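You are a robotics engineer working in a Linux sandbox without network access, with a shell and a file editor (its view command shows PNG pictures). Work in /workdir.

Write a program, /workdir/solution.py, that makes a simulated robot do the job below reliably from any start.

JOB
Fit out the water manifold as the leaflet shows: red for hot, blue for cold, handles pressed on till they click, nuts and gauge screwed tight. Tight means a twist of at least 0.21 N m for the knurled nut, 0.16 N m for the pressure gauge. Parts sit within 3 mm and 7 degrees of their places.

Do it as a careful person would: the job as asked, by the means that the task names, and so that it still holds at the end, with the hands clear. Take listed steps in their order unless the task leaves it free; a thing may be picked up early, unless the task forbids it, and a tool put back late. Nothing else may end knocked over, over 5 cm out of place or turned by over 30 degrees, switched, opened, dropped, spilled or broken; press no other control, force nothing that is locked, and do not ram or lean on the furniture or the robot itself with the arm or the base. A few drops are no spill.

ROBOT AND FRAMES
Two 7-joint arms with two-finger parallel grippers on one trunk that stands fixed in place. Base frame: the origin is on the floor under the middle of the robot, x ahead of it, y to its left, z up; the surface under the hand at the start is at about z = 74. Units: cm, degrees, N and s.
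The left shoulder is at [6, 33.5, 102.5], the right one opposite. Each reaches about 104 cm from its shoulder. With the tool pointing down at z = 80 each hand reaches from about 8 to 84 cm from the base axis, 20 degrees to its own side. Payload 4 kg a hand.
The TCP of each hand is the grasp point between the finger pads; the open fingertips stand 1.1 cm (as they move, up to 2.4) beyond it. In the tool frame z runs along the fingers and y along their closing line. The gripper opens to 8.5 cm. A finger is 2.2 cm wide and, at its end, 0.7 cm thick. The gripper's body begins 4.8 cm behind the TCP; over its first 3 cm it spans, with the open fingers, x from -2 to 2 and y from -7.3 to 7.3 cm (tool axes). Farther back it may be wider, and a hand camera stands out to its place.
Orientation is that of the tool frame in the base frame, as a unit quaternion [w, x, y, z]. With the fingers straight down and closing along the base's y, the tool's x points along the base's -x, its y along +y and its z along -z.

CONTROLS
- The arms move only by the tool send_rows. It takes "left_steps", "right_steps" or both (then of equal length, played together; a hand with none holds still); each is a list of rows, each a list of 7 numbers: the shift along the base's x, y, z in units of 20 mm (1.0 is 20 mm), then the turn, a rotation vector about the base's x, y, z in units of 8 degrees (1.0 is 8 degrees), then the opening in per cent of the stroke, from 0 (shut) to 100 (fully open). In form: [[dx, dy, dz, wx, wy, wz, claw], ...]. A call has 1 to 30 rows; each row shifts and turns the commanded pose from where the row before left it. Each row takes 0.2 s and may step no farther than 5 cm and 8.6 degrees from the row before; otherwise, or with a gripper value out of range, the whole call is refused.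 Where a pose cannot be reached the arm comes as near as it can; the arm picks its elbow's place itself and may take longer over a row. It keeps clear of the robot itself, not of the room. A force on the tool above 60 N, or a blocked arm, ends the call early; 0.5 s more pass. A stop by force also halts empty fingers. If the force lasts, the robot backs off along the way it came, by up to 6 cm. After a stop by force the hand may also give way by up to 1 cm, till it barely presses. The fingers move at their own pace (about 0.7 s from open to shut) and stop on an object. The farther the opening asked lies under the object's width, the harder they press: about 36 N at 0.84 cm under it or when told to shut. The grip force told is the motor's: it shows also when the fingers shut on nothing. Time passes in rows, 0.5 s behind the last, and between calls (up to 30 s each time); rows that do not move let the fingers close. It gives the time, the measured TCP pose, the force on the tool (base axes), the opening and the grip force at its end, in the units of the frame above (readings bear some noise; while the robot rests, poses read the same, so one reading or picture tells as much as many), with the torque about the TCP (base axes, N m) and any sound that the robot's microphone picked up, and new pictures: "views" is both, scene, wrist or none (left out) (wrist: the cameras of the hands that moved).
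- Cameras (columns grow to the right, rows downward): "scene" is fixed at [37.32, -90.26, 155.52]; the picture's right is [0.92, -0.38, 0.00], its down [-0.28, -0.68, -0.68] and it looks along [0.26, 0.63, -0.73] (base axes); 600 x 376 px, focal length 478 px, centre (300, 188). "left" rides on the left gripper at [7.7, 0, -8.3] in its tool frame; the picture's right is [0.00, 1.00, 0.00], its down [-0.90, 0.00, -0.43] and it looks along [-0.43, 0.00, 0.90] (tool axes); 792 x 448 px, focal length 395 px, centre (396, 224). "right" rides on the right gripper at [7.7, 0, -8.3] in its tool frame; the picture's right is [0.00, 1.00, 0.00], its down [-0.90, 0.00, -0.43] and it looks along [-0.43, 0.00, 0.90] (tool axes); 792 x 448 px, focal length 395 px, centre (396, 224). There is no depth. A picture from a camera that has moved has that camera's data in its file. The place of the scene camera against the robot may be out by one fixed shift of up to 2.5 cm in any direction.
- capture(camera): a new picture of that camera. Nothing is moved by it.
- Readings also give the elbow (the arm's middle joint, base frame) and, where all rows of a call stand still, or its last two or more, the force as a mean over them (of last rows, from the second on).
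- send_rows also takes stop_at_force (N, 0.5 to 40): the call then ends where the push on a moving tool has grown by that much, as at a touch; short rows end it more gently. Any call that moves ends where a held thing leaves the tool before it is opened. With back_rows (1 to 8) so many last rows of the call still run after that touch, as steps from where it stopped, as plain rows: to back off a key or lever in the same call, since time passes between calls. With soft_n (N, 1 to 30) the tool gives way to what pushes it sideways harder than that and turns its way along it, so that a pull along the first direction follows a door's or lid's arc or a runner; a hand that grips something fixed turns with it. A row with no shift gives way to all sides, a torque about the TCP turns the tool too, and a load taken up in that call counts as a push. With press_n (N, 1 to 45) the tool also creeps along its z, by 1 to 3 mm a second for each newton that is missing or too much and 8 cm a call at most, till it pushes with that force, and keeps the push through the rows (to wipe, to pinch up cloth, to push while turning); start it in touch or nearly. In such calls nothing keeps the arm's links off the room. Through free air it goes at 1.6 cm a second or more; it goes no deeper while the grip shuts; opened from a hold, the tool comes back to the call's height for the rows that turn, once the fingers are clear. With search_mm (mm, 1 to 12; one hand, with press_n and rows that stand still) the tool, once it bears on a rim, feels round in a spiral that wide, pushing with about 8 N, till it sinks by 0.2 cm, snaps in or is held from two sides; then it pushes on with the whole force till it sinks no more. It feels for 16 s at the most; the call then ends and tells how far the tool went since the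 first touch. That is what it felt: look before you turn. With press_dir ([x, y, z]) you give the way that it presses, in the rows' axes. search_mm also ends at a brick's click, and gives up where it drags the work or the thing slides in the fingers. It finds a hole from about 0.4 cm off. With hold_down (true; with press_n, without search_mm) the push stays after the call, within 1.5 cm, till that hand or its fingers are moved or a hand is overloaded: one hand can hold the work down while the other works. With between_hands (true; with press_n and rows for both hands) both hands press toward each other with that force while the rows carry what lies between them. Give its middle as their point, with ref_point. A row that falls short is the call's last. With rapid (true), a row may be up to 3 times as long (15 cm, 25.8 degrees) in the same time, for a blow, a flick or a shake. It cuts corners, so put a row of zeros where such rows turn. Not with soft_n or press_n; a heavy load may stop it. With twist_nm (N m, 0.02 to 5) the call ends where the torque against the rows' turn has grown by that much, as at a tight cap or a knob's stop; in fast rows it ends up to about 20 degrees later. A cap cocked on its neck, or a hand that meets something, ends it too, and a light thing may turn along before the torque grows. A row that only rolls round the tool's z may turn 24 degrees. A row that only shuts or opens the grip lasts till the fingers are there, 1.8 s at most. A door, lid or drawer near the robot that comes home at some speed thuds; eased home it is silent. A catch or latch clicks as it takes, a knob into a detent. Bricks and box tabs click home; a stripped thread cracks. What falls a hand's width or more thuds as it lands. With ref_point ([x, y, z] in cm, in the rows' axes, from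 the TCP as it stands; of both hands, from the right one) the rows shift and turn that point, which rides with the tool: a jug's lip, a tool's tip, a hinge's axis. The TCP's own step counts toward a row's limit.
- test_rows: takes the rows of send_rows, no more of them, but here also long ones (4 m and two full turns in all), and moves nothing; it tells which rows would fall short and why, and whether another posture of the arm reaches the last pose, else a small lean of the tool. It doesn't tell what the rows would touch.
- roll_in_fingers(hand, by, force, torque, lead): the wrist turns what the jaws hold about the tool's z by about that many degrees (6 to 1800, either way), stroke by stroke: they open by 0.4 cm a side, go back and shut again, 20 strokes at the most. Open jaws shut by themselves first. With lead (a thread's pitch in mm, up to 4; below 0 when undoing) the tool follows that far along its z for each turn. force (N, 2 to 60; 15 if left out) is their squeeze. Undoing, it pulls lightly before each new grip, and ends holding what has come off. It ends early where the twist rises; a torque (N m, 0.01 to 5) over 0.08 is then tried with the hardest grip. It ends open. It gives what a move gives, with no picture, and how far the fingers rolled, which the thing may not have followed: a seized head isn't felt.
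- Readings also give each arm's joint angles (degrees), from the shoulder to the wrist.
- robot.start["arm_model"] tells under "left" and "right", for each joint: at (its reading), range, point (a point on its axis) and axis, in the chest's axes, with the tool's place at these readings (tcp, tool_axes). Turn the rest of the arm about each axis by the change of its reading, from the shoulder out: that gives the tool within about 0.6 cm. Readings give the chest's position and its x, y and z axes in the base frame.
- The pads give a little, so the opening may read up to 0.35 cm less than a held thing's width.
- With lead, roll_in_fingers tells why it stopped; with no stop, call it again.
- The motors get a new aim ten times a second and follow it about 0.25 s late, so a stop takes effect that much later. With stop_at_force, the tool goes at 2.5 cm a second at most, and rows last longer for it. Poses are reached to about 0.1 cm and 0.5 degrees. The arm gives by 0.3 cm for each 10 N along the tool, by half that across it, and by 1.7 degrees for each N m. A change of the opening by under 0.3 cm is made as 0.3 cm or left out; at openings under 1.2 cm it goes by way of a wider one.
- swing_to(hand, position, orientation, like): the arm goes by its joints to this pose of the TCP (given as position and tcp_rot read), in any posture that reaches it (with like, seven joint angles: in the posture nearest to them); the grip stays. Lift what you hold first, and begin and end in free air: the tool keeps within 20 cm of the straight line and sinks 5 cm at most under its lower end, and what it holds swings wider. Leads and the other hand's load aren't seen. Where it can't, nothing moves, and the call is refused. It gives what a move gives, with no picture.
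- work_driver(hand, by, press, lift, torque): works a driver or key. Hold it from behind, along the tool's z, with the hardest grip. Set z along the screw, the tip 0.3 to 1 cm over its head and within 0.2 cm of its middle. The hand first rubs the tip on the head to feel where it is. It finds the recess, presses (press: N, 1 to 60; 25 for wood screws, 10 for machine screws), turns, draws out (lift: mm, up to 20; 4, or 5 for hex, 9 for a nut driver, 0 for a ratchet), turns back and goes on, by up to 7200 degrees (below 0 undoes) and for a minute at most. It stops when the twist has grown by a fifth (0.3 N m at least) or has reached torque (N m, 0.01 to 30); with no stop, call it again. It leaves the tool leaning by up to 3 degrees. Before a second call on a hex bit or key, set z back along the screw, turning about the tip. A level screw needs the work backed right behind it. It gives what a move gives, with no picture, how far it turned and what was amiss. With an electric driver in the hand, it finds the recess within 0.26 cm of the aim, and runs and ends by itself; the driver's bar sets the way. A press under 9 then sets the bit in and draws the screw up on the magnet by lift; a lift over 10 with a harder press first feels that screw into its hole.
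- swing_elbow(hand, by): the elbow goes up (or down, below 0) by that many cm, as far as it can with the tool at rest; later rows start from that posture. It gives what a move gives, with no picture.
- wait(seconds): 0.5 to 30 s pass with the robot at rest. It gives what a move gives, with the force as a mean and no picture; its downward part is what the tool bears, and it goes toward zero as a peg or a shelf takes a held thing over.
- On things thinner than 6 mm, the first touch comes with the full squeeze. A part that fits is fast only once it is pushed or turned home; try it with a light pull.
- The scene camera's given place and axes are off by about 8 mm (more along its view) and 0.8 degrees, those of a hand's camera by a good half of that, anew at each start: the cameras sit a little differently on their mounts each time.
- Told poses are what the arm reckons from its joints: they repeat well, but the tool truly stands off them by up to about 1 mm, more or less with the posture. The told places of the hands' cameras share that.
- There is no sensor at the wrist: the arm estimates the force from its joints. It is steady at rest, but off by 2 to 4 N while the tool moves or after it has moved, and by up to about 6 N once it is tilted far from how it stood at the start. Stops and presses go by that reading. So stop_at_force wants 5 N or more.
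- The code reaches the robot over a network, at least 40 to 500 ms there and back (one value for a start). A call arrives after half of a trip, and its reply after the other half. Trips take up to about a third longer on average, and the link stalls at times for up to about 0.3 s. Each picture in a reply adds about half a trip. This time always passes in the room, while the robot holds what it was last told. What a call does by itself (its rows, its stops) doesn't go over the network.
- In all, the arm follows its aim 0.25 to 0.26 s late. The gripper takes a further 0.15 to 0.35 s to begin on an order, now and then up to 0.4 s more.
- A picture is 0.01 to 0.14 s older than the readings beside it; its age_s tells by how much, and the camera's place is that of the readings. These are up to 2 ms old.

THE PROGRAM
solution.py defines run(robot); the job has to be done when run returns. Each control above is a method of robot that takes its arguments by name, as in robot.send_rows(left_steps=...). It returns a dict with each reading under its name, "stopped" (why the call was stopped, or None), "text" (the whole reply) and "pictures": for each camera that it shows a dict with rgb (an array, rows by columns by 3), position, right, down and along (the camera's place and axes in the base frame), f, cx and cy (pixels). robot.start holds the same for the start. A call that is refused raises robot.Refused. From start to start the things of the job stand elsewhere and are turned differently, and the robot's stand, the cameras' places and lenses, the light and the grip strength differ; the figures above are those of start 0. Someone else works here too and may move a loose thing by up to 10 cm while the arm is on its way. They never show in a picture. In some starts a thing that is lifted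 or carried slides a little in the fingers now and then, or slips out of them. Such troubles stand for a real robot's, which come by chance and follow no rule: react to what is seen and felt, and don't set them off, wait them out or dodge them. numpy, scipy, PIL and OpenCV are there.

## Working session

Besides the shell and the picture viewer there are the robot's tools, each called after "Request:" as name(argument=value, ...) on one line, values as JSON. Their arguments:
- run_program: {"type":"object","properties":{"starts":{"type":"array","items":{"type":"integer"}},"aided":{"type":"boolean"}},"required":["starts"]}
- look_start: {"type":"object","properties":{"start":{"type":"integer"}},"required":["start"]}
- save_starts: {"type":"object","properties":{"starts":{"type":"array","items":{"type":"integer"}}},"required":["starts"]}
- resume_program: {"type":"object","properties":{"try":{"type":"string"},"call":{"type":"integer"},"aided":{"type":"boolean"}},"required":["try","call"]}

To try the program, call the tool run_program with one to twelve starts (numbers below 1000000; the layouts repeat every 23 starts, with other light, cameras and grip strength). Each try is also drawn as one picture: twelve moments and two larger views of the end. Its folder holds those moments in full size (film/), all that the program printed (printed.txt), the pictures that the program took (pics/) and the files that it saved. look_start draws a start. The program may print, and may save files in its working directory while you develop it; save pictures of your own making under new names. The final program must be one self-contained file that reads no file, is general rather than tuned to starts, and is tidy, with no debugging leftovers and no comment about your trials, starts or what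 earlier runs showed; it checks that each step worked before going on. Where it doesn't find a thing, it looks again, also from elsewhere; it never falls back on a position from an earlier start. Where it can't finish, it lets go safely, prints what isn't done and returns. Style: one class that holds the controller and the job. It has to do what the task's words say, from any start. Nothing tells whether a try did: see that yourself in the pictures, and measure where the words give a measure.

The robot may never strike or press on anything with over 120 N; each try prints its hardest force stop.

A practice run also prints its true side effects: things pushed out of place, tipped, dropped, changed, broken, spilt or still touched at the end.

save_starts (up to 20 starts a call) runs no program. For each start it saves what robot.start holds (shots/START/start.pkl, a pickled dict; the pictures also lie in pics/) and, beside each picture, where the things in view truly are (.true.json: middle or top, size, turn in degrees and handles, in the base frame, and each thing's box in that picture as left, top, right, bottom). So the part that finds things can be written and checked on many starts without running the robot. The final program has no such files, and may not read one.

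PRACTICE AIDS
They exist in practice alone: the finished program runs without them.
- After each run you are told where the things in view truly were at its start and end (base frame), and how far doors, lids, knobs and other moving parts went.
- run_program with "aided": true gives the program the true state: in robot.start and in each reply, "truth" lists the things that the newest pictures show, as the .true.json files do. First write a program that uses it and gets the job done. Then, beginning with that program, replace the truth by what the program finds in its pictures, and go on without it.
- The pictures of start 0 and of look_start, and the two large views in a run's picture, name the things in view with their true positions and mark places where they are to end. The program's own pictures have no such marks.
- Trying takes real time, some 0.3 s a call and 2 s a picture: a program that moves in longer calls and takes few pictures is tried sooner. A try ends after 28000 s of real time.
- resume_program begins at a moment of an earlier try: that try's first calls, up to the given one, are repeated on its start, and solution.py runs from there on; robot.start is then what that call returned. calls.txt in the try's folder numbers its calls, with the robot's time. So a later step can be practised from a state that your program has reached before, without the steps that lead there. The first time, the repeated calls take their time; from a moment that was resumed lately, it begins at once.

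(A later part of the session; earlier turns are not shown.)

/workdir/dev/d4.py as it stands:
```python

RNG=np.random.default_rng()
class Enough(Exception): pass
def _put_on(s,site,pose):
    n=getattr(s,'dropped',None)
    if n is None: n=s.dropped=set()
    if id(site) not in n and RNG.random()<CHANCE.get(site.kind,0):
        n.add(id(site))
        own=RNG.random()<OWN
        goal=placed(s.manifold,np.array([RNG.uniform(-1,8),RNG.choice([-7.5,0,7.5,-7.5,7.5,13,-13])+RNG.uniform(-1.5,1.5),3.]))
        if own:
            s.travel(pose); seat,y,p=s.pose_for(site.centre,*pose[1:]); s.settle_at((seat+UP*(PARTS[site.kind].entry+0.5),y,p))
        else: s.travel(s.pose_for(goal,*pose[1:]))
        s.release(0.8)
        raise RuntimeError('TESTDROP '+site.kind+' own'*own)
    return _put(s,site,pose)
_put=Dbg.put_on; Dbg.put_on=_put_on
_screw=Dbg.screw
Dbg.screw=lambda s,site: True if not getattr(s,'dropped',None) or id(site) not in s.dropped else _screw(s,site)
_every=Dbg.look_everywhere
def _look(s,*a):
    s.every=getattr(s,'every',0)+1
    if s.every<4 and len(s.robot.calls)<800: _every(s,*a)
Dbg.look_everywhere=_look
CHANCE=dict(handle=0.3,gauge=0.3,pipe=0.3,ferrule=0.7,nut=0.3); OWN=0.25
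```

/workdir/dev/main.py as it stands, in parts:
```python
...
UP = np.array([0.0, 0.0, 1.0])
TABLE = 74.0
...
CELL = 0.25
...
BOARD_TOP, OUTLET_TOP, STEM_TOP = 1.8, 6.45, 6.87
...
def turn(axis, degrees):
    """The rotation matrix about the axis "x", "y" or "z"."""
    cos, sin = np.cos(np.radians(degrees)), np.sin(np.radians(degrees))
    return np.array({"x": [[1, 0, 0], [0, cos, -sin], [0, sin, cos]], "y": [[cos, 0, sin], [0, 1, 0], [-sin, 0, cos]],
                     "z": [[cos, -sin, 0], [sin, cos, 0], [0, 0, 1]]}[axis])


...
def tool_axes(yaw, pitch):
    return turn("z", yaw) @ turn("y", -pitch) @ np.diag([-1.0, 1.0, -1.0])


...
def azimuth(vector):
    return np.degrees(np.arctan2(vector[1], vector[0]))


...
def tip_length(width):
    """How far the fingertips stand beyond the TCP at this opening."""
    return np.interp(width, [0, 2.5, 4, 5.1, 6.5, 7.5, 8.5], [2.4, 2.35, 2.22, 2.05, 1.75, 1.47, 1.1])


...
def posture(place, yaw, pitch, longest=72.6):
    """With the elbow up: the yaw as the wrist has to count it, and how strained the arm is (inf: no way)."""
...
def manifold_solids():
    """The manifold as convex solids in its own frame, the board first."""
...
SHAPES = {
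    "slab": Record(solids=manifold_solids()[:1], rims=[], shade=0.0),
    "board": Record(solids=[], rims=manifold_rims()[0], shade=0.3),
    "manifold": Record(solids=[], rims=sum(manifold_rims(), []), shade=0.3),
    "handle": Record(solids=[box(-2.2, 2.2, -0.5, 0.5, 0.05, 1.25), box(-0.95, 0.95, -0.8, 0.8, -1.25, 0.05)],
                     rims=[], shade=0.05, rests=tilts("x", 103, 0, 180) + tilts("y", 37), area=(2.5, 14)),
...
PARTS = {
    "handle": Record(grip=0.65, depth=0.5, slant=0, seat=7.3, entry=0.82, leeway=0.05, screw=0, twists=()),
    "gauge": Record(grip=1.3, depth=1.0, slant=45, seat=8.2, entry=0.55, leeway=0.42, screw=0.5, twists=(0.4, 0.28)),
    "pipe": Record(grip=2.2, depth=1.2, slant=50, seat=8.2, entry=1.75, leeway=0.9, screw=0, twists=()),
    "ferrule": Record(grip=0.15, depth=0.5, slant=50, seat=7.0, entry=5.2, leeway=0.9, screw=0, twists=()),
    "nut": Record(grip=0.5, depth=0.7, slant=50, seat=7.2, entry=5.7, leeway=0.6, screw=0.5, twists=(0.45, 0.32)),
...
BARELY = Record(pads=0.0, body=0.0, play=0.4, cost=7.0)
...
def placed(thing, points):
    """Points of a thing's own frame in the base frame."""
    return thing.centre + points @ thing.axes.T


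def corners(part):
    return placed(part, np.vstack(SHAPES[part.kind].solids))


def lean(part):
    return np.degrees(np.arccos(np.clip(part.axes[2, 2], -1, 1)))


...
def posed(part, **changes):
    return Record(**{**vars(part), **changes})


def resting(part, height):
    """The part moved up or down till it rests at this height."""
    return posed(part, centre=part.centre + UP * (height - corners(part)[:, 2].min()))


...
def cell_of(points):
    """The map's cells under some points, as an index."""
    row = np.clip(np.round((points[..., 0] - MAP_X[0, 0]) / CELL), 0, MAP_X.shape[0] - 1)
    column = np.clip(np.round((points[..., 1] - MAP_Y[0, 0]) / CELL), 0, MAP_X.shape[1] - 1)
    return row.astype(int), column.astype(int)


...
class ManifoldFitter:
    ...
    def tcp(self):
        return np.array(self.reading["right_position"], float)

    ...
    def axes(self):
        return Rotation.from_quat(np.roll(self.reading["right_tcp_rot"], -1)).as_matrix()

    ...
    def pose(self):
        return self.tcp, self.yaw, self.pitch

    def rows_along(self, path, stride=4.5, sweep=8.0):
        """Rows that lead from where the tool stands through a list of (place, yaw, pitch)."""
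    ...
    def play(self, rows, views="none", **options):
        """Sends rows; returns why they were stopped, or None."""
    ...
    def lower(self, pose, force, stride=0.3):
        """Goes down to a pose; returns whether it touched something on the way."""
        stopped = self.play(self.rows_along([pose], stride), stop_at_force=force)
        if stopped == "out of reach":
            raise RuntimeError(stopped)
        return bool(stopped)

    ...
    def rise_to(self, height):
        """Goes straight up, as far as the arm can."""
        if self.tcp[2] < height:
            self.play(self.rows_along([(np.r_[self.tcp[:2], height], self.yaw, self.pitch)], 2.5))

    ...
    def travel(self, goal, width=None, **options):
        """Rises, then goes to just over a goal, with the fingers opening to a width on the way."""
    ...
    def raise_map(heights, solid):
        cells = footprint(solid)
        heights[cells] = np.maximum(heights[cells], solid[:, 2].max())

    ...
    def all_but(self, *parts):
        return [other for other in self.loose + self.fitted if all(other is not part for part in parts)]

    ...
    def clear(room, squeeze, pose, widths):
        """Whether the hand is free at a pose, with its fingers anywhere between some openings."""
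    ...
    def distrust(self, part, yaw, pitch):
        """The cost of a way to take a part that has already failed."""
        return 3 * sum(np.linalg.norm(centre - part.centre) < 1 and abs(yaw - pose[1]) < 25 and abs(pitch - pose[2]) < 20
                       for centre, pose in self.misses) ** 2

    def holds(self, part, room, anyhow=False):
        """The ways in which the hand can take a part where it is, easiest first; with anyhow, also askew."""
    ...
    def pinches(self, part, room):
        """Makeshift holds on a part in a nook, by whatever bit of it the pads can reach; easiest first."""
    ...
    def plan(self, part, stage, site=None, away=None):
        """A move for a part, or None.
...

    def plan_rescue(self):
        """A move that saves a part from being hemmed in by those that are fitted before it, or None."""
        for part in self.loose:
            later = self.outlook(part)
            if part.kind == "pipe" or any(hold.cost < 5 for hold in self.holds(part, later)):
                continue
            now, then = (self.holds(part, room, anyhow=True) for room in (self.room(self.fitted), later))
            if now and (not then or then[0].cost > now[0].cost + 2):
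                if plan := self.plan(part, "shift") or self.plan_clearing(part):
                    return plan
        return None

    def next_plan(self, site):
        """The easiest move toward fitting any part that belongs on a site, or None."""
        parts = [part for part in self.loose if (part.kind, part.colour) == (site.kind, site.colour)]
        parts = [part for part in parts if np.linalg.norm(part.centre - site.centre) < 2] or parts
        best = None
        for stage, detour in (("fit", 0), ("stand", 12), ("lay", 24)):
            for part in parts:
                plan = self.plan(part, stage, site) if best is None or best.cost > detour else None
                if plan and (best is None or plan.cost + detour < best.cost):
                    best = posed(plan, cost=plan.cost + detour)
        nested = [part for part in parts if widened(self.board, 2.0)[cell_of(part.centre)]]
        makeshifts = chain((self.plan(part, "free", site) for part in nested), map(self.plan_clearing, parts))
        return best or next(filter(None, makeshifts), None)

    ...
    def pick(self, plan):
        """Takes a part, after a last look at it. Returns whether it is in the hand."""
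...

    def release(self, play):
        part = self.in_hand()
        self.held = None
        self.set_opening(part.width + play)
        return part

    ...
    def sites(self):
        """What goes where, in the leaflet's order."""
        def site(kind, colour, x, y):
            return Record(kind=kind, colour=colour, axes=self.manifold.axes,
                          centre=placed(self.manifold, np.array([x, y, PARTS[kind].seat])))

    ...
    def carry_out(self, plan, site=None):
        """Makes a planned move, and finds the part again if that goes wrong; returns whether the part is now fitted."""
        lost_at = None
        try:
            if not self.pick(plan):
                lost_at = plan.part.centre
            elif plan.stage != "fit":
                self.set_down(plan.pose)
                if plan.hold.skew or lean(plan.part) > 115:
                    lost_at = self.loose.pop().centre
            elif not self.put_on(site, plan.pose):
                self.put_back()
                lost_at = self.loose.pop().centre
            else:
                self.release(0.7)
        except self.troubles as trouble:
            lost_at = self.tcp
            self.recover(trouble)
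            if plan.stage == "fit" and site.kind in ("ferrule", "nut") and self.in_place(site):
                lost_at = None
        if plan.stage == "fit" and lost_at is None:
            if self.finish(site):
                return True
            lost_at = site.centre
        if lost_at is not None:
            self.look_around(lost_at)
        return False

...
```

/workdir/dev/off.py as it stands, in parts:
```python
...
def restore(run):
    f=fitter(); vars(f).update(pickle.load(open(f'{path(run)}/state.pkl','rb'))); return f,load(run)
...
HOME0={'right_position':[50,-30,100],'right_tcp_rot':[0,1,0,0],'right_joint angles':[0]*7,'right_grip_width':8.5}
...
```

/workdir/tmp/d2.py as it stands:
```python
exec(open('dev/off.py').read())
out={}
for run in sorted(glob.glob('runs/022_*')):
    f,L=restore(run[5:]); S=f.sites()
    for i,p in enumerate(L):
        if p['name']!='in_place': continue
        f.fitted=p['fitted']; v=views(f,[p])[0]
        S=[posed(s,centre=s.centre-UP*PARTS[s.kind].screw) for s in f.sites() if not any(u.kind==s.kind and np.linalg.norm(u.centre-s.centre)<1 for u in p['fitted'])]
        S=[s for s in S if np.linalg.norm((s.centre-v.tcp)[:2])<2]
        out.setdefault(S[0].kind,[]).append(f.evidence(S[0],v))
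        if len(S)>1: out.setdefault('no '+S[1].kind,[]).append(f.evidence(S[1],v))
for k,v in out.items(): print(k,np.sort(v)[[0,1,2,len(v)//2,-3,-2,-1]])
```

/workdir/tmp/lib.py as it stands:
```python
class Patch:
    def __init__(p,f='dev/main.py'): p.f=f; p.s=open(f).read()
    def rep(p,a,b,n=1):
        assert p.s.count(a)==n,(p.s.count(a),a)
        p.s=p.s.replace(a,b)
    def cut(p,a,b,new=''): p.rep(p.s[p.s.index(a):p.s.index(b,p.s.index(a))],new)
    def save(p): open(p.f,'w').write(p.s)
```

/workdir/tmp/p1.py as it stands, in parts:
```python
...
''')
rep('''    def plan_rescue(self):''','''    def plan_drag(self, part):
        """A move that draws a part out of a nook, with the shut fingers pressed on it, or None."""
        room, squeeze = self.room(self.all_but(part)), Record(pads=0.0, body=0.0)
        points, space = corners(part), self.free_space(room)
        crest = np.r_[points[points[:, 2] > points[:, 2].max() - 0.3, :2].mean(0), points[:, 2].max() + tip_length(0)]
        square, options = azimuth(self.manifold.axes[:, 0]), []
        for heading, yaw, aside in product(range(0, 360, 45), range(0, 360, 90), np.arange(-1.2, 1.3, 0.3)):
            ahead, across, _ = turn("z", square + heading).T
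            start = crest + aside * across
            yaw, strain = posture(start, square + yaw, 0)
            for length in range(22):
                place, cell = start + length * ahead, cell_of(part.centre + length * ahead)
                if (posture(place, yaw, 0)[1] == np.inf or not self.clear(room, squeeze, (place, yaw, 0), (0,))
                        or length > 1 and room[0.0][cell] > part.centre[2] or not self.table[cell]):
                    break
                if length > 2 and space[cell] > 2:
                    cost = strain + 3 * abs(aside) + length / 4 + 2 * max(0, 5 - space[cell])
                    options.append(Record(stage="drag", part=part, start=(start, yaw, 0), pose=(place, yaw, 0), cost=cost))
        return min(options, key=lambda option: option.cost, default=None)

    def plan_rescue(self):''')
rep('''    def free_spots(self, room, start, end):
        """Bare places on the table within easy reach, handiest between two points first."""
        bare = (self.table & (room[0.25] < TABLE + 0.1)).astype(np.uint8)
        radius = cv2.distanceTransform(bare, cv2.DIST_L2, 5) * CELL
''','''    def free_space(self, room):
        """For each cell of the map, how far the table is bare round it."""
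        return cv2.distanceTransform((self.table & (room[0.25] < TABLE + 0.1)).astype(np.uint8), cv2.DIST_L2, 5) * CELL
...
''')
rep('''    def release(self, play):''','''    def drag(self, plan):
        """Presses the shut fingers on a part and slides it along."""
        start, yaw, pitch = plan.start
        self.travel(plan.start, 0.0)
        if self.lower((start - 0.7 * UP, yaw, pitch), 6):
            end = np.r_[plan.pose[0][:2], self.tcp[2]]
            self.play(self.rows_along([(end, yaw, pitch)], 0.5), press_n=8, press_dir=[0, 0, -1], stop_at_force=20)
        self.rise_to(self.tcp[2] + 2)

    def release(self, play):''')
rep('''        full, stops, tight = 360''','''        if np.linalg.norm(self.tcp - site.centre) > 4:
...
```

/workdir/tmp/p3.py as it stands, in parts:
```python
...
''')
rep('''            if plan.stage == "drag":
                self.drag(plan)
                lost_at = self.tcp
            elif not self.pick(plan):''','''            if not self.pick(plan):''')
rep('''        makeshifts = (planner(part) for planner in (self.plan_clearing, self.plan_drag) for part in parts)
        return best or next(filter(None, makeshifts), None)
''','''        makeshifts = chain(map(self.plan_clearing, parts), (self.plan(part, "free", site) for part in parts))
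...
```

```bash
cd /workdir; cat dev/d2.py; cat dev/off.py; cat tmp/f1.py; cat dev/ev.py; ls runs | tail -5
```

```text
import pickle, traceback, time
LIMIT=1200
class Tap:
    def __init__(s, robot): s.r=robot; s.start=robot.start; s.calls=[]; s.tag=''; s.Refused=robot.Refused
    def __getattr__(s, name):
        def call(**kw):
            if len(s.calls)>LIMIT: raise KeyError('call budget')
            out=getattr(s.r,name)(**kw)
            s.calls.append(dict(name=name,tag=s.tag,kw={k:(len(v) if k.endswith('steps') else v) for k,v in kw.items()},**{k:v for k,v in out.items() if k not in('pictures','text') and not k.startswith(('left','chest'))}))
            return out
        return call
class Dbg(ManifoldFitter):
    def say(s,*a):
        s.notes.append(f"[{len(s.robot.calls)} t{s.reading.get('time',0):.0f} v{len(s.log)}] "+' '.join(str(x) for x in a))
    def make_view(s,picture,tcp,width):
        last=s.robot.calls[-1]
        p=dict(picture); p['jpg']=cv2.imencode('.jpg',p.pop('rgb'),[cv2.IMWRITE_JPEG_QUALITY,97,cv2.IMWRITE_JPEG_SAMPLING_FACTOR,cv2.IMWRITE_JPEG_SAMPLING_FACTOR_444])[1]
        s.log.append(dict(p,tcp=tcp,w=width,name=s.robot.tag,truth=last.get('truth'),J=s.reading['right_joint angles'],held=s.held and posed(s.held),call=len(s.robot.calls),
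                          loose=[posed(q) for q in s.loose],fitted=[posed(q) for q in s.fitted]))
        return super().make_view(picture,tcp,width)
    def do_job(s):
        super().do_job(); s.robot.tag='end'; s.travel((s.manifold.centre + 22 * UP, 180.0, 0.0), 8.5); s.view_manifold()
def brief(x):
    if isinstance(x,Record):
        if getattr(x,"stage",0)=="drag": return f"<drag {brief(x.part)} {x.start[0].round(1)} -> {x.pose[0].round(1)}>"
        if hasattr(x,"stage"): return f"<{x.stage} {brief(x.part)} hold{np.round(x.hold.pose[1:])} sk{x.hold.skew} -> {x.pose[0].round(1)}{np.round(x.pose[1:])}>"
        if hasattr(x,'kind') and not x.kind: return 'none'
        if hasattr(x,'kind'): return f"{x.kind}{x.centre.round(2)} l{lean(x):.0f}"+(f" s{x.score:.2f}" if hasattr(x,'score') else '')
        return '..'
    if isinstance(x,np.ndarray): return str(x.round(2))
    if isinstance(x,(tuple,list)): return '('+','.join(brief(y) for y in x[:4])+')'
    if isinstance(x,(float,np.floating)): return f"{x:.2f}"
    return str(x)
def traced(name):
    def method(s,*a,**k):
        tag,s.robot.tag=s.robot.tag,name
        try: out=getattr(ManifoldFitter,name)(s,*a,**k)
        except Exception as e: s.say(name,brief(a),'RAISED',repr(e)[:200]); raise
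        finally: s.robot.tag=tag
        s.say(name,brief(a) if name not in QUIET else '','=>',brief(out),'| tcp',s.tcp.round(2),'w',s.width)
        return out
    setattr(Dbg,name,method)
QUIET=('hot_side','pick','set_down','put_on','screw','check_hold','refresh','clear_up')
for n in TRACE if 'TRACE' in globals() else ('study_scene','next_plan','pick','set_down','put_on','press','check_hold','screw','look_around','look_everywhere','install','plan_rescue','put_back','recover','clear_up','in_place','let_down','finish'):
    if hasattr(ManifoldFitter,n): traced(n)
def run(robot):
    np.set_printoptions(suppress=True,linewidth=200)
    f=Dbg(Tap(robot)); f.log=[]; f.notes=[]
    try: f.run()
    except Exception: f.notes.append(traceback.format_exc()); print(traceback.format_exc()[-400:])
    finally:
        open('notes.txt','w').write('\n'.join(f.notes))
        pickle.dump(f.log,open('log.pkl','wb')); pickle.dump(f.robot.calls,open('calls.pkl','wb'))
        pickle.dump({k:v for k,v in vars(f).items() if k not in('robot','log','notes','reading','troubles')},open('state.pkl','wb'))
import sys; sys.path.insert(0,'dev')
from show import *
import main; from main import *
import time,glob
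np.set_printoptions(suppress=True,precision=2,linewidth=170)
PAL=np.array([[0,0,0],[60,140,60],[0,0,255],[255,60,0],[0,170,230],[170,170,170],[255,255,255],[70,70,70]],np.uint8)
def fitter(): return ManifoldFitter(Record(start={},Refused=KeyError))
def views(f,L): return [f.make_view(p,p['tcp'],p['w']) for p in L]
def draw(f,v,p,things,boxes=False,crop=None,scale=1):
    im=cv2.resize(p['rgb'][:,:,::-1].copy(),None,fx=scale,fy=scale,interpolation=cv2.INTER_CUBIC)
    for t in things:
        for q in f.outline(v,t)[1]: 
            x,y=((q+0.5)*scale-0.5).round().astype(int)
            if 0<=x<im.shape[1] and 0<=y<im.shape[0]: cv2.circle(im,(int(x),int(y)),0 if scale<3 else 1,(255,255,0),-1)
    if boxes:
        for b in boxes:
            h=cv2.convexHull(((f.project(v,b)+.5)*scale-.5).astype(np.int32)); cv2.polylines(im,[h],True,(255,0,255),1)
    if crop is not None:
        c=f.project(v,crop[0]); r=crop[1]*v.focal/np.linalg.norm(crop[0]-f.camera(v)[0])
        im=cv2.getRectSubPix(im,(int(2*r*scale),)*2,tuple(((c+.5)*scale-.5).tolist())); im=cv2.resize(im,(crop[2],)*2,interpolation=cv2.INTER_AREA if im.shape[0]>crop[2] else cv2.INTER_LINEAR)
    return im
def setup(r,sl=slice(0,8),cl=slice(8,12)):
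    L=load(r); f=fitter(); V=views(f,L); f.learn_table_colour(V[sl]); f.manifold=f.spot_manifold(V[sl]); c0=f.manifold.centre.copy()
    sup=f.measure_manifold(V[sl]+V[cl])
    print(r,c0[:2],f.manifold.centre[:2],round(azimuth(f.manifold.axes[:,0]),2),round(sup,2),f.mount.place-CAMERA_PLACE,Rotation.from_matrix(CAMERA_AXES.T@f.mount.axes).as_rotvec(degrees=True))
    return f,L,views(f,L)

def truth(L):
    T=[]
    for p in L:
        for t in p.get('truth') or []:
            if not any(t['name']==u['name'] and np.linalg.norm(np.subtract(t['centre'],u['centre']))<0.5 for u in T): T.append(t)
    return T
def compare(parts,T,verbose=False):
    out=[];used=set()
    for p in parts:
        c=[(np.linalg.norm(p.centre-t['centre']),i) for i,t in enumerate(T) if p.kind in t['name'] and (p.colour not in('red','blue') or p.colour in t['name'])]
        d,i=min(c,default=(99,0))
        if d<1.5: used.add(i)
        if verbose or d>0.2 or p.score<0.62: print('   ',p.kind,p.colour,p.centre,round(lean(p)),'score',round(p.score,2),p.level,'err',(p.centre-T[i]['centre']) if d<1.5 else 'NONE')
        if d<1.5: out.append((p.kind,*(p.centre-T[i]['centre']),p.score))
    for i,t in enumerate(T):
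        if i not in used and any(k in t['name'] for k in('handle','nut','gauge','ferrule',' pipe')): print('    MISSED',t)
    return out
def hmap(H,f=None):
    im=cv2.applyColorMap((np.clip((H-74)/10,0,1)**0.6*255).astype(np.uint8),cv2.COLORMAP_JET)
    if f is not None: im[~f.table&(H<74.1)]=0
    return im[::-1,::-1].copy()
def restore(run):
    f=fitter(); vars(f).update(pickle.load(open(f'{path(run)}/state.pkl','rb'))); return f,load(run)
def nearest(T,part):
    c=[(np.linalg.norm(part.centre-t['centre']),i) for i,t in enumerate(T or []) if part.kind in t['name']]
    d,i=min(c,default=(99,0)); return T[i] if d<2.5 else None
def held_at(v,p): h=p['held']; return posed(h,centre=v.tcp+v.tool@h.centre,axes=v.tool@h.axes)
HOME0={'right_position':[50,-30,100],'right_tcp_rot':[0,1,0,0],'right_joint angles':[0]*7,'right_grip_width':8.5}
def at(run,i):
    f,L=restore(run); f.reading=dict(HOME0); f.loose=L[i]['loose']; f.fitted=L[i]['fitted']; f.held=None
    f.open_sites=[s for s in f.sites() if not any(s.kind==q.kind and np.linalg.norm(s.centre-q.centre)<1 for q in f.fitted)]
    return f,L
# share of random poses on the board that have a hold / a pinch
exec(open('dev/off.py').read())
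f,L=restore('022_start232'); f.reading=dict(HOME0); f.loose=[]; f.misses=[]; f.held=None
f.solid_heights[f.board]=TABLE
for so in manifold_solids(): f.raise_map(f.solid_heights,placed(f.manifold,so))
S=f.sites(); R=np.random.default_rng(1); order=list(PARTS)
for kind in ('handle','pipe','ferrule','nut'):
    res=[];t=time.time();bad=[]
    while len(res)<16:
        ks=[s for s in S if s.kind==kind]; k=R.integers(0,4); site=ks[k]
        f.fitted=[s for s in S if order.index(s.kind)<order.index(kind)]+ks[:k]
        tilt=SHAPES[kind].rests[R.integers(kind=='pipe',len(SHAPES[kind].rests))]
        p=resting(Record(kind=kind,colour=site.colour,level=True,centre=placed(f.manifold,np.array([R.uniform(-2,9),R.uniform(-14,14),0])),axes=turn('z',R.uniform(0,360))@tilt),TABLE+BOARD_TOP)
        pts=np.vstack([np.linspace(so[::3,None],so[::3],9).reshape(-1,3) for so in [placed(p,so) for so in SHAPES[kind].solids]])
        if (f.solid_heights[cell_of(pts)]>TABLE+2).mean()>0.01: continue
        room=f.room(f.fitted); a=bool(f.holds(p,room,True)); P=a or f.pinches(p,room); res.append((a,bool(P)))
        if not a: bad.append((((p.centre-f.manifold.centre)@f.manifold.axes)[:2].round(1).tolist(),round(lean(p)),P and (round(P[0].cost,1),np.round(P[0].pose[1:]).tolist(),round(P[0].width,1))))
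    print(kind,np.mean(res,0),round(time.time()-t),str(bad).replace('np.float64',''))
import sys,glob,re
for d in sorted(glob.glob(f'runs/{sys.argv[1]}_start*'),key=lambda d:int(d.split('start')[1])):
    N=open(d+'/notes.txt').read().split('\n'); out=[]; plan=''
    for l in N:
        head=l.split(']')[0][1:]; v=head.split()[-1] if head else ''; rest=l.split('] ',1)[-1]
        if rest.startswith('next_plan'):
            plan=rest.split('=> ')[-1].split(' | ')[0]
            if plan=='None': out.append(f"{v} NOPLAN {re.match(r'next_plan .(\w+)',rest)[1]}")
        elif 'RAISED' in l: out.append(f"{v} c{head.split()[0]} {rest.split()[0]} {l.split('RAISED')[1][14:75]}")
        elif re.match(r'(pick|put_on|screw|in_place)\b.*=> (False|None|np.False_)',rest): out.append(f"{v} c{head.split()[0]} {rest.split()[0]}F "+(re.sub(r'\s+',' ',plan)[:75] if not rest.startswith('screw') else ''))
        elif 'Traceback' in l or 'Error' in l and not l.startswith('['): out.append(l)
    print(d.split('start')[1]+':',' ; '.join(out))
026_start316
026_start318
026_start319
026_start320
026_start321
```

```bash
cd /workdir; cp dev/main.py dev/main_026.py; cat > tmp/p20.py <<'EOF'
exec(open('tmp/lib.py').read())
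p=Patch()
p.rep('''    def plan_rescue(self):''','''    def plan_drag(self, part):
        """A move that slides a part out of a nook, under the shut fingers, or None."""
        room, points, square = self.room(self.all_but(part)), corners(part), azimuth(self.manifold.axes[:, 0])
        crest = np.r_[points[points[:, 2] > points[:, 2].max() - 0.3, :2].mean(0), points[:, 2].max() + tip_length(0)]
        level = np.abs(room[0.0] - points[:, 2].min()) < 0.3
        space = cv2.distanceTransform(level.astype(np.uint8), cv2.DIST_L2, 5) * CELL

        def free(place, yaw):
            return self.clear(room, BARELY, (place, yaw, 0), (0,)) and posture(place, yaw, 0)[1] < np.inf

        offsets = [self.manifold.axes @ [x, y, 0] for x, y in product(np.arange(-1.2, 1.3, 0.3), repeat=2)]
        starts = [(crest + offset, posture(crest, square + yaw, 0)[0]) for offset in sorted(offsets, key=np.linalg.norm)
                  for yaw in range(0, 360, 30) if np.linalg.norm(offset) < 1.3 and free(crest + offset, square + yaw)]
        slides = []
        for heading, length in product(range(0, 360, 15), np.arange(1.5, 9, 1.0)):
            steps = np.linspace(0, length, int(2 * length))[:, None] * turn("z", square + heading)[:, 0]
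            gaps = space[cell_of(part.centre + steps)]
            if gaps.min() > min(gaps[0], 1.6) - 0.15 and gaps[-1] > 1.3:
                slides.append((length / 8 - min(gaps[-1], 3), steps))
        for _, steps in sorted(slides, key=lambda slide: slide[0]):
            start, yaw = next(((place, yaw) for place, yaw in starts if all(free(place + step, yaw) for step in steps[::-1])),
                              (None, None))
            if yaw is not None and self.holds(posed(part, centre=part.centre + steps[-1]), room, anyhow=True):
                return Record(stage="drag", part=part, pose=(start, yaw, 0.0), shift=steps[-1])
        return None

    def plan_rescue(self):''')
p.rep('''        makeshifts = chain((self.plan(part, "free", site) for part in nested), map(self.plan_clearing, parts))
''','''        makeshifts = chain((self.plan(part, "free", site) for part in nested), map(self.plan_clearing, parts),
                           map(self.plan_drag, nested))
''')
p.rep('''    def release(self, play):''','''    def drag(self, plan):
        """Presses the shut fingers on a part and slides it along."""
        start, yaw, pitch = plan.pose
        self.travel(plan.pose, 0.0)
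        if not self.lower((start + 0.6 * UP, yaw, pitch), 8, stride=0.5) and self.lower((start - 0.6 * UP, yaw, pitch), 5, 0.12):
            self.play(self.rows_along([(self.tcp + plan.shift, yaw, pitch)], 0.4), press_n=6, press_dir=[0, 0, -1],
                      stop_at_force=20)
        self.rise_to(self.tcp[2] + 2)

    def release(self, play):''')
p.rep('''            if not self.pick(plan):
                lost_at = plan.part.centre
''','''            if plan.stage == "drag":
                self.drag(plan)
                lost_at = plan.part.centre + plan.shift
            elif not self.pick(plan):
                lost_at = plan.part.centre
''')
p.save()
q=Patch('dev/d2.py')
q.rep('{x.start[0].round(1)} -> {x.pose[0].round(1)}>','{x.pose[0].round(1)} {x.pose[1]:.0f} by {x.shift.round(1)}>')
q.rep("'let_down','finish'","'let_down','finish','drag'")
q.save()
EOF
python tmp/p20.py; cat > tmp/f2.py <<'EOF'
exec(open('dev/off.py').read())
f,L=restore('022_start232'); f.reading=dict(HOME0); f.loose=[]; f.misses=[]; f.held=None
f.solid_heights[f.board]=TABLE
for so in manifold_solids(): f.raise_map(f.solid_heights,placed(f.manifold,so))
S=f.sites(); R=np.random.default_rng(1); order=list(PARTS)
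for kind in sys.argv[1:]:
    res=[];t=time.time();bad=[]
    while len(res)<40:
        ks=[s for s in S if s.kind==kind]; k=R.integers(0,4); site=ks[k]
        f.fitted=[s for s in S if order.index(s.kind)<order.index(kind)]+ks[:k]
        tilt=SHAPES[kind].rests[R.integers(kind=='pipe',len(SHAPES[kind].rests))]
        p=resting(Record(kind=kind,colour=site.colour,level=True,centre=placed(f.manifold,np.array([R.uniform(-2,9),R.uniform(-14,14),0])),axes=turn('z',R.uniform(0,360))@tilt),TABLE+BOARD_TOP)
        pts=np.vstack([np.linspace(so[::3,None],so[::3],9).reshape(-1,3) for so in [placed(p,so) for so in SHAPES[kind].solids]])
        if (f.solid_heights[cell_of(pts)]>TABLE+2).mean()>0.06: continue
        room=f.room(f.fitted); a=bool(f.holds(p,room,True)); P=a or bool(f.pinches(p,room)); t1=time.time(); D=None if a else f.plan_drag(p); res.append((a,P,bool(P or D)))
        if not a: bad.append((((p.centre-f.manifold.centre)@f.manifold.axes)[:2].round(1).tolist(),round(lean(p)),'P'*P,D and (D.shift@f.manifold.axes)[:2].round(1).tolist(),round(time.time()-t1)))
    print(kind,np.mean(res,0),round(time.time()-t),str(bad).replace('np.float64',''))
EOF
nproc; for k in ferrule nut handle; do timeout 550 python tmp/f2.py $k & done; wait
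```

```text
2
handle [0.6  0.97 1.  ] 48 [([-1.7, 7.1], 180, 'P', [1.4, 0.4], 0), ([2.3, -7.5], 103, 'P', [-1.5, 0.0], 0), ([6.4, -13.3], 0, '', [-1.4, -0.4], 0), ([6.5, 0.8], 180, 'P', [-3.4, -0.9], 0), ([4.1, 1.6], 0, 'P', [-0.7, -1.3], 0), ([1.9, 1.2], 103, 'P', [-0.7, -1.3], 0), ([3.6, -6.7], 0, 'P', [-2.4, -0.6], 1), ([2.6, -6.6], 37, 'P', [-3.4, -0.9], 1), ([4.2, 7.8], 103, 'P', [-5.5, 0.0], 1), ([4.3, 8.1], 180, 'P', [-3.4, -0.9], 1), ([6.5, -7.2], 37, 'P', [-1.4, -0.4], 0), ([1.8, -8.7], 0, 'P', [1.1, 1.1], 0), ([3.1, -6.6], 37, 'P', [-3.4, -0.9], 2), ([5.0, -7.5], 103, 'P', [-3.5, 0.0], 1), ([1.6, 8.0], 0, 'P', [-2.4, -0.6], 1), ([1.9, 7.2], 37, 'P', [-1.4, 0.4], 1)]
ferrule [0.23 0.65 0.7 ] 106 [([-1.7, 7.1], 90, 'P', None, 2), ([2.4, -8.3], 0, '', [1.4, 0.4], 1), ([6.0, 1.2], 90, '', None, 1), ([3.8, -1.1], 0, '', None, 0), ([3.6, 0.3], 90, 'P', [-2.5, 0.0], 2), ([1.1, -8.0], 90, 'P', [-1.4, 0.4], 1), ([0.7, 7.5], 90, 'P', None, 5), ([1.8, 1.2], 90, 'P', [-0.7, -1.3], 0), ([0.7, -6.8], 90, 'P', None, 2), ([7.2, 6.3], 90, '', None, 1), ([6.5, 8.2], 90, '', None, 2), ([3.4, -8.0], 0, '', None, 3), ([2.3, -7.5], 0, '', [1.5, -0.0], 0), ([2.9, -8.1], 90, 'P', None, 2), ([4.7, 8.6], 90, 'P', None, 1), ([6.4, -13.3], 0, 'P', [-1.4, -0.4], 0), ([2.3, 8.2], 90, 'P', [-2.4, -0.6], 1), ([6.5, 0.8], 90, '', None, 1), ([-1.1, -7.9], 0, '', None, 0), ([6.9, 8.0], 0, '', None, 2), ([4.1, 1.6], 0, '', None, 0), ([-1.1, -6.4], 0, '', None, 0), ([-0.6, 8.6], 90, 'P', None, 0), ([3.7, -0.6], 0, '', None, 0), ([4.9, -0.0], 0, '', None, 0), ([-1.4, 9.2], 90, 'P', None, 0), ([1.9, 1.2], 0, 'P', [-0.7, -1.3], 0), ([3.1, -6.3], 90, 'P', None, 1), ([3.6, -6.7], 0, 'P', None, 2), ([-0.3, -6.3], 90, 'P', None, 1), ([2.3, -5.9], 90, 'P', None, 0)]
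nut [0.33 0.7  0.82] 124 [([-1.7, 7.1], 90, 'P', None, 1), ([6.0, 1.2], 180, '', None, 2), ([3.8, -1.1], 0, '', [-4.3, 1.2], 6), ([3.6, 0.3], 180, '', [-2.5, 0.0], 3), ([1.1, -8.0], 180, 'P', [-1.4, 0.4], 2), ([-1.9, -6.7], 90, 'P', [1.3, -0.7], 1), ([1.8, 1.2], 180, 'P', [-0.7, -1.3], 1), ([3.4, -8.0], 0, 'P', [1.4, 0.4], 2), ([2.3, -7.5], 0, 'P', [-1.5, 0.0], 1), ([2.9, -8.1], 180, 'P', [-2.4, 0.6], 2), ([2.3, 8.2], 90, 'P', [-2.4, -0.6], 0), ([6.5, 0.8], 90, '', None, 2), ([-1.1, -7.9], 0, 'P', [1.4, 0.4], 0), ([3.7, -0.6], 90, '', [-2.5, 0.0], 1), ([4.9, -0.0], 90, '', [-4.5, 0.0], 1), ([1.9, 1.2], 0, 'P', [-0.7, -1.3], 2), ([3.6, -6.7], 0, 'P', [1.3, -0.7], 1), ([4.2, 7.8], 0, '', None, 3), ([1.4, -6.9], 0, 'P', [-1.3, -0.7], 1), ([4.3, 8.1], 180, '', None, 3), ([3.3, 8.0], 180, '', None, 2), ([-1.6, 7.6], 0, 'P', None, 0), ([6.5, -7.2], 180, '', None, 4), ([1.1, -7.6], 180, 'P', [-1.5, 0.0], 2), ([1.5, 8.2], 90, '', None, 1), ([2.4, -1.4], 180, 'P', [-2.2, 1.2], 3), ([4.5, 1.2], 0, '', [-4.3, -1.2], 4)]
```

```bash
cd /workdir; cat > tmp/p21.py <<'EOF'
exec(open('tmp/lib.py').read())
p=Patch()
p.cut('    def plan_drag(self','    def plan_rescue(self','''    def plan_drag(self, part):
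        """A move that slides a part toward the board's front edge, with the shut fingers behind or on it, or None."""
        room, crowded, frame = self.room(self.all_but(part)), self.room(self.all_but()), self.manifold.axes
        points = (corners(part) - self.manifold.centre) @ frame
        (front, _, floor), (rear, _, top) = points.min(0), points.max(0)
        x, y, _ = points[points[:, 2] > top - 0.3].mean(0)

        def free(heights, spot, yaw):
            place = placed(self.manifold, spot) + tip_length(0) * UP
            return self.clear(heights, BARELY, (place, yaw, 0), (0,)) and posture(place, yaw, 0)[1] < np.inf

        stances = [(x + shift, top + 0.15, 3 + 3 * abs(shift)) for shift in np.arange(-1.2, 1.3, 0.4)]
        stances += [(rear + gap, max(floor + 0.3, top - 1.2), gap / 2) for gap in (1.1, 1.5, 1.9)]
        options = []
        for (start, height, cost), aside, angle in product(stances, np.arange(-1.2, 1.3, 0.15), range(0, 360, 15)):
            spot, pressed = np.array([start, y + aside, height]), height > top
            place = placed(self.manifold, spot) + tip_length(0) * UP
            yaw, strain = posture(place, azimuth(frame[:, 0]) + angle, 0)
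            if abs((angle + 45) % 90 - 45) < 20 and free(crowded, spot, yaw):
                idle = 0 if pressed else start - rear - 0.7
                lengths = takewhile(lambda length: free(room, spot - [length, 0, 0], yaw), np.arange(0, x + idle + 6.5, 0.5))
                length = max(lengths, default=0)
                if length - idle > 0.9:
                    options.append(Record(stage="drag", part=part, pose=(place, yaw, 0.0), pressed=pressed, shift=-length * frame[:, 0],
                                          cost=cost + strain + 3 * abs(aside) + abs((angle + 45) % 90 - 45) / 10 - length + idle
                                          + self.distrust(part, yaw, 0)))
        return min(options, key=lambda option: option.cost, default=None)

''')
p.cut('    def drag(self','    def release(self','''    def drag(self, plan):
        """Slides a part along with the shut fingers."""
        start, yaw, pitch = plan.pose
        self.travel(plan.pose, 0.0)
        self.misses.append((plan.part.centre, plan.pose))
        if not self.lower((start + 0.4 * UP, yaw, pitch), 8, stride=0.5):
            self.lower((start - 0.6 * plan.pressed * UP, yaw, pitch), 5, stride=0.12)
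            push = {"press_n": 6, "press_dir": [0, 0, -1]} if plan.pressed else {}
            self.play(self.rows_along([(self.tcp + plan.shift, yaw, pitch)], 0.4), stop_at_force=15, **push)
        self.rise_to(self.tcp[2] + 2)

''')
p.save()
q=Patch('tmp/f2.py')
q.rep("D and (D.shift@f.manifold.axes)[:2].round(1).tolist()","D and ('top' if D.pressed else 'push')+str((D.shift@f.manifold.axes)[0].round(1))")
q.rep("if not a: bad","if not P: bad")
q.rep("D=None if a else","D=None if P else")
q.save()
EOF
python tmp/p21.py; for k in ferrule nut; do timeout 550 python tmp/f2.py $k & done; wait
```

```text
ferrule [0.23 0.65 0.9 ] 65 [([2.4, -8.3], 0, '', 'push-2.0', 0), ([6.0, 1.2], 90, '', 'top-2.5', 0), ([3.8, -1.1], 0, '', None, 0), ([7.2, 6.3], 90, '', 'top-13.5', 0), ([6.5, 8.2], 90, '', 'top-13.0', 0), ([3.4, -8.0], 0, '', 'push-3.0', 0), ([2.3, -7.5], 0, '', 'push-2.0', 0), ([6.5, 0.8], 90, '', 'top-2.5', 0), ([-1.1, -7.9], 0, '', 'top-5.0', 0), ([6.9, 8.0], 0, '', 'top-4.0', 0), ([4.1, 1.6], 0, '', None, 0), ([-1.1, -6.4], 0, '', 'top-5.0', 0), ([3.7, -0.6], 0, '', None, 0), ([4.9, -0.0], 0, '', None, 0)]
nut [0.33 0.7  1.  ] 70 [([6.0, 1.2], 180, '', 'top-2.5', 0), ([3.8, -1.1], 0, '', 'top-10.0', 1), ([3.6, 0.3], 180, '', 'top-10.0', 1), ([6.5, 0.8], 90, '', 'top-3.0', 0), ([3.7, -0.6], 90, '', 'top-10.0', 1), ([4.9, -0.0], 90, '', 'top-11.0', 1), ([4.2, 7.8], 0, '', 'top-1.5', 0), ([4.3, 8.1], 180, '', 'top-1.5', 0), ([3.3, 8.0], 180, '', 'push-3.0', 0), ([6.5, -7.2], 180, '', 'top-13.0', 0), ([1.5, 8.2], 90, '', 'top-8.0', 0), ([4.5, 1.2], 0, '', 'top-11.0', 1)]
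```

```bash
cd /workdir; cat > tmp/p22.py <<'EOF'
exec(open('tmp/lib.py').read())
p=Patch()
p.cut('    def plan_drag(self','    def plan_rescue(self','''    def plan_drag(self, part):
        """A move that slides a part toward the board's front edge, or None.

        The shut fingers, or one of the open ones, go down behind the part or else press on it.
        """
        room, crowded, frame = self.room(self.all_but(part)), self.room(self.all_but()), self.manifold.axes
        points = (corners(part) - self.manifold.centre) @ frame
        (_, _, floor), (rear, _, top) = points.min(0), points.max(0)
        x, y, _ = points[points[:, 2] > top - 0.3].mean(0)
        stances = [(x + shift, top + 0.15, 0.0, 3 + 3 * abs(shift)) for shift in np.arange(-0.8, 0.9, 0.4)]
        stances += [(rear + gap, max(floor + 0.3, top - 1.2), gap - 0.5, gap / 2) for gap in (0.75, 1.1, 1.5, 1.9)]
        options = []
        for (start, height, idle, cost), aside, angle, skew, width in product(
                stances, np.arange(-1.2, 1.3, 0.15), range(0, 360, 90), (0, -15, 15), (0.0, 8.0)):
            yaw = azimuth(frame[:, 0]) + angle + skew
            finger = np.array([0, width and width / 2 + 0.35, tip_length(width)])
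            place = placed(self.manifold, np.array([start, y + aside, height])) - tool_axes(yaw, 0) @ finger
            yaw, strain = posture(place, yaw, 0)
            if strain < np.inf and self.clear(crowded, BARELY, (place, yaw, 0), (width,)):
                length = max(takewhile(lambda way: self.clear(room, BARELY, (place - way * frame[:, 0], yaw, 0), (width,)),
                                       np.arange(0, x + idle + 6.5, 0.5)), default=0)
                if length - idle > 0.9:
                    cost += strain + 3 * abs(aside) + abs(skew) / 10 + width / 8 + self.distrust(part, yaw, 0) + idle - length
                    options.append(Record(stage="drag", part=part, pose=(place, yaw, 0.0), opening=width, cost=cost,
                                          pressed=height > top, shift=-length * frame[:, 0]))
        return min(options, key=lambda option: option.cost, default=None)

''')
p.cut('    def drag(self','    def release(self','''    def drag(self, plan):
        """Slides a part along with a fingertip."""
        start, yaw, pitch = plan.pose
        self.travel(plan.pose, plan.opening)
        self.misses.append((plan.part.centre, plan.pose))
        if not self.lower((start + 0.4 * UP, yaw, pitch), 8, stride=0.5):
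            self.lower((start - 0.6 * plan.pressed * UP, yaw, pitch), 5, stride=0.12)
            push = {"press_n": 6, "press_dir": [0, 0, -1]} if plan.pressed else {}
            self.play(self.rows_along([(self.tcp + plan.shift, yaw, pitch)], 0.4), stop_at_force=15, **push)
        self.rise_to(self.tcp[2] + 2)

''')
p.save()
q=Patch('tmp/f2.py')
q.rep("('top' if D.pressed else 'push')","('top' if D.pressed else 'push')+'o'*(D.opening>0)")
q.save()
EOF
python tmp/p22.py; for k in ferrule nut; do timeout 550 python tmp/f2.py $k & done; wait
```

```text
ferrule [0.23 0.65 1.  ] 67 [([2.4, -8.3], 0, '', 'push-1.5', 0), ([6.0, 1.2], 90, '', 'top-2.5', 0), ([3.8, -1.1], 0, '', 'topo-10.0', 0), ([7.2, 6.3], 90, '', 'topo-13.5', 0), ([6.5, 8.2], 90, '', 'top-13.0', 0), ([3.4, -8.0], 0, '', 'push-2.5', 0), ([2.3, -7.5], 0, '', 'push-1.5', 0), ([6.5, 0.8], 90, '', 'top-2.5', 0), ([-1.1, -7.9], 0, '', 'topo-5.0', 0), ([6.9, 8.0], 0, '', 'topo-5.5', 0), ([4.1, 1.6], 0, '', 'topo-10.5', 0), ([-1.1, -6.4], 0, '', 'topo-5.0', 0), ([3.7, -0.6], 0, '', 'topo-10.0', 1), ([4.9, -0.0], 0, '', 'topo-11.0', 0)]
nut [0.33 0.7  1.  ] 70 [([6.0, 1.2], 180, '', 'top-2.5', 0), ([3.8, -1.1], 0, '', 'top-10.0', 1), ([3.6, 0.3], 180, '', 'top-10.0', 1), ([6.5, 0.8], 90, '', 'top-3.0', 0), ([3.7, -0.6], 90, '', 'top-10.0', 1), ([4.9, -0.0], 90, '', 'topo-11.0', 1), ([4.2, 7.8], 0, '', 'pusho-5.0', 0), ([4.3, 8.1], 180, '', 'pusho-5.0', 0), ([3.3, 8.0], 180, '', 'pusho-4.0', 0), ([6.5, -7.2], 180, '', 'top-13.0', 0), ([1.5, 8.2], 90, '', 'top-8.0', 0), ([4.5, 1.2], 0, '', 'top-11.0', 1)]
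```

```bash
cd /workdir; sed -i '$d' dev/d4.py; echo 'CHANCE=dict(ferrule=1,nut=0.5); OWN=0' >> dev/d4.py; cat dev/main.py dev/d2.py dev/d4.py > solution.py; python -c "import solution"
```

```text
(no output)
```

Request:
run_program(starts=[330,331], aided=true)

```text
start 330: the simulator could not run this start; take another

start 331: the program ran to its end; ended at 1680 s after 717 calls; force stops 0; side effects: none; picture: runs/027_start331/film.png
truly, at the start (base frame, cm): red pipe middle [55.5, 3.7, 78.1], turned -90.0 degrees; ferrule middle [61.5, -50.2, 74.5], turned 43.0 degrees; red pipe middle [65.5, 3.7, 78.1], turned -90.0 degrees; ferrule middle [46.0, -35.9, 74.5], turned 7.0 degrees; blue pipe middle [70.5, 3.7, 78.1], turned -90.0 degrees; ferrule middle [79.9, -13.3, 74.5], turned -170.0 degrees; blue pipe middle [60.5, 3.7, 78.1], turned -90.0 degrees; ferrule middle [52.6, -24.7, 74.5], turned 156.0 degrees; knurled nut middle [41.2, -7.8, 75.2], turned 55.0 degrees; red valve handle middle [56.2, -17.4, 74.8], turned 64.0 degrees; knurled nut middle [49.3, 3.2, 75.2], turned -23.0 degrees; red valve handle middle [63.8, -44.6, 74.8], turned -19.0 degrees; knurled nut middle [67.9, 10.7, 75.2], turned -118.0 degrees; blue valve handle middle [80.5, -29.8, 74.8], turned -38.0 degrees; knurled nut middle [79.1, -4.7, 75.2], turned 99.0 degrees; blue valve handle middle [50.3, -33.3, 74.8], turned 168.0 degrees
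truly, at the end (base frame, cm): red pipe middle [62.5, -12.7, 82.2], turned -90.0 degrees; red pipe middle [62.5, -19.3, 82.2], turned -90.0 degrees; ferrule middle [50.8, -18.2, 75.1], turned 50.0 degrees; blue pipe middle [62.5, -34.3, 82.2], turned -105.0 degrees; blue pipe middle [62.5, -27.7, 82.2], turned -91.0 degrees; ferrule middle [62.6, -12.7, 81.0], turned 95.0 degrees; knurled nut middle [62.5, -27.7, 80.7], turned -76.0 degrees; red valve handle middle [68.3, -19.3, 81.3], turned -90.0 degrees; knurled nut middle [62.5, -12.7, 80.7], turned -38.0 degrees; red valve handle middle [68.3, -12.7, 81.3], turned -90.0 degrees; knurled nut middle [62.5, -19.3, 81.2], turned -133.0 degrees; blue valve handle middle [68.3, -34.3, 81.3], turned -90.0 degrees; knurled nut middle [69.7, -23.9, 77.0], turned -149.0 degrees; blue valve handle middle [68.3, -27.7, 81.3], turned -90.0 degrees; pressure gauge middle [73.0, -23.5, 82.1], turned 15.0 degrees
Not done: the brass ferrule at [ 62.5 -34.3  81. ]
Not done: the plain nut at [ 62.5 -34.3  81.2]
```

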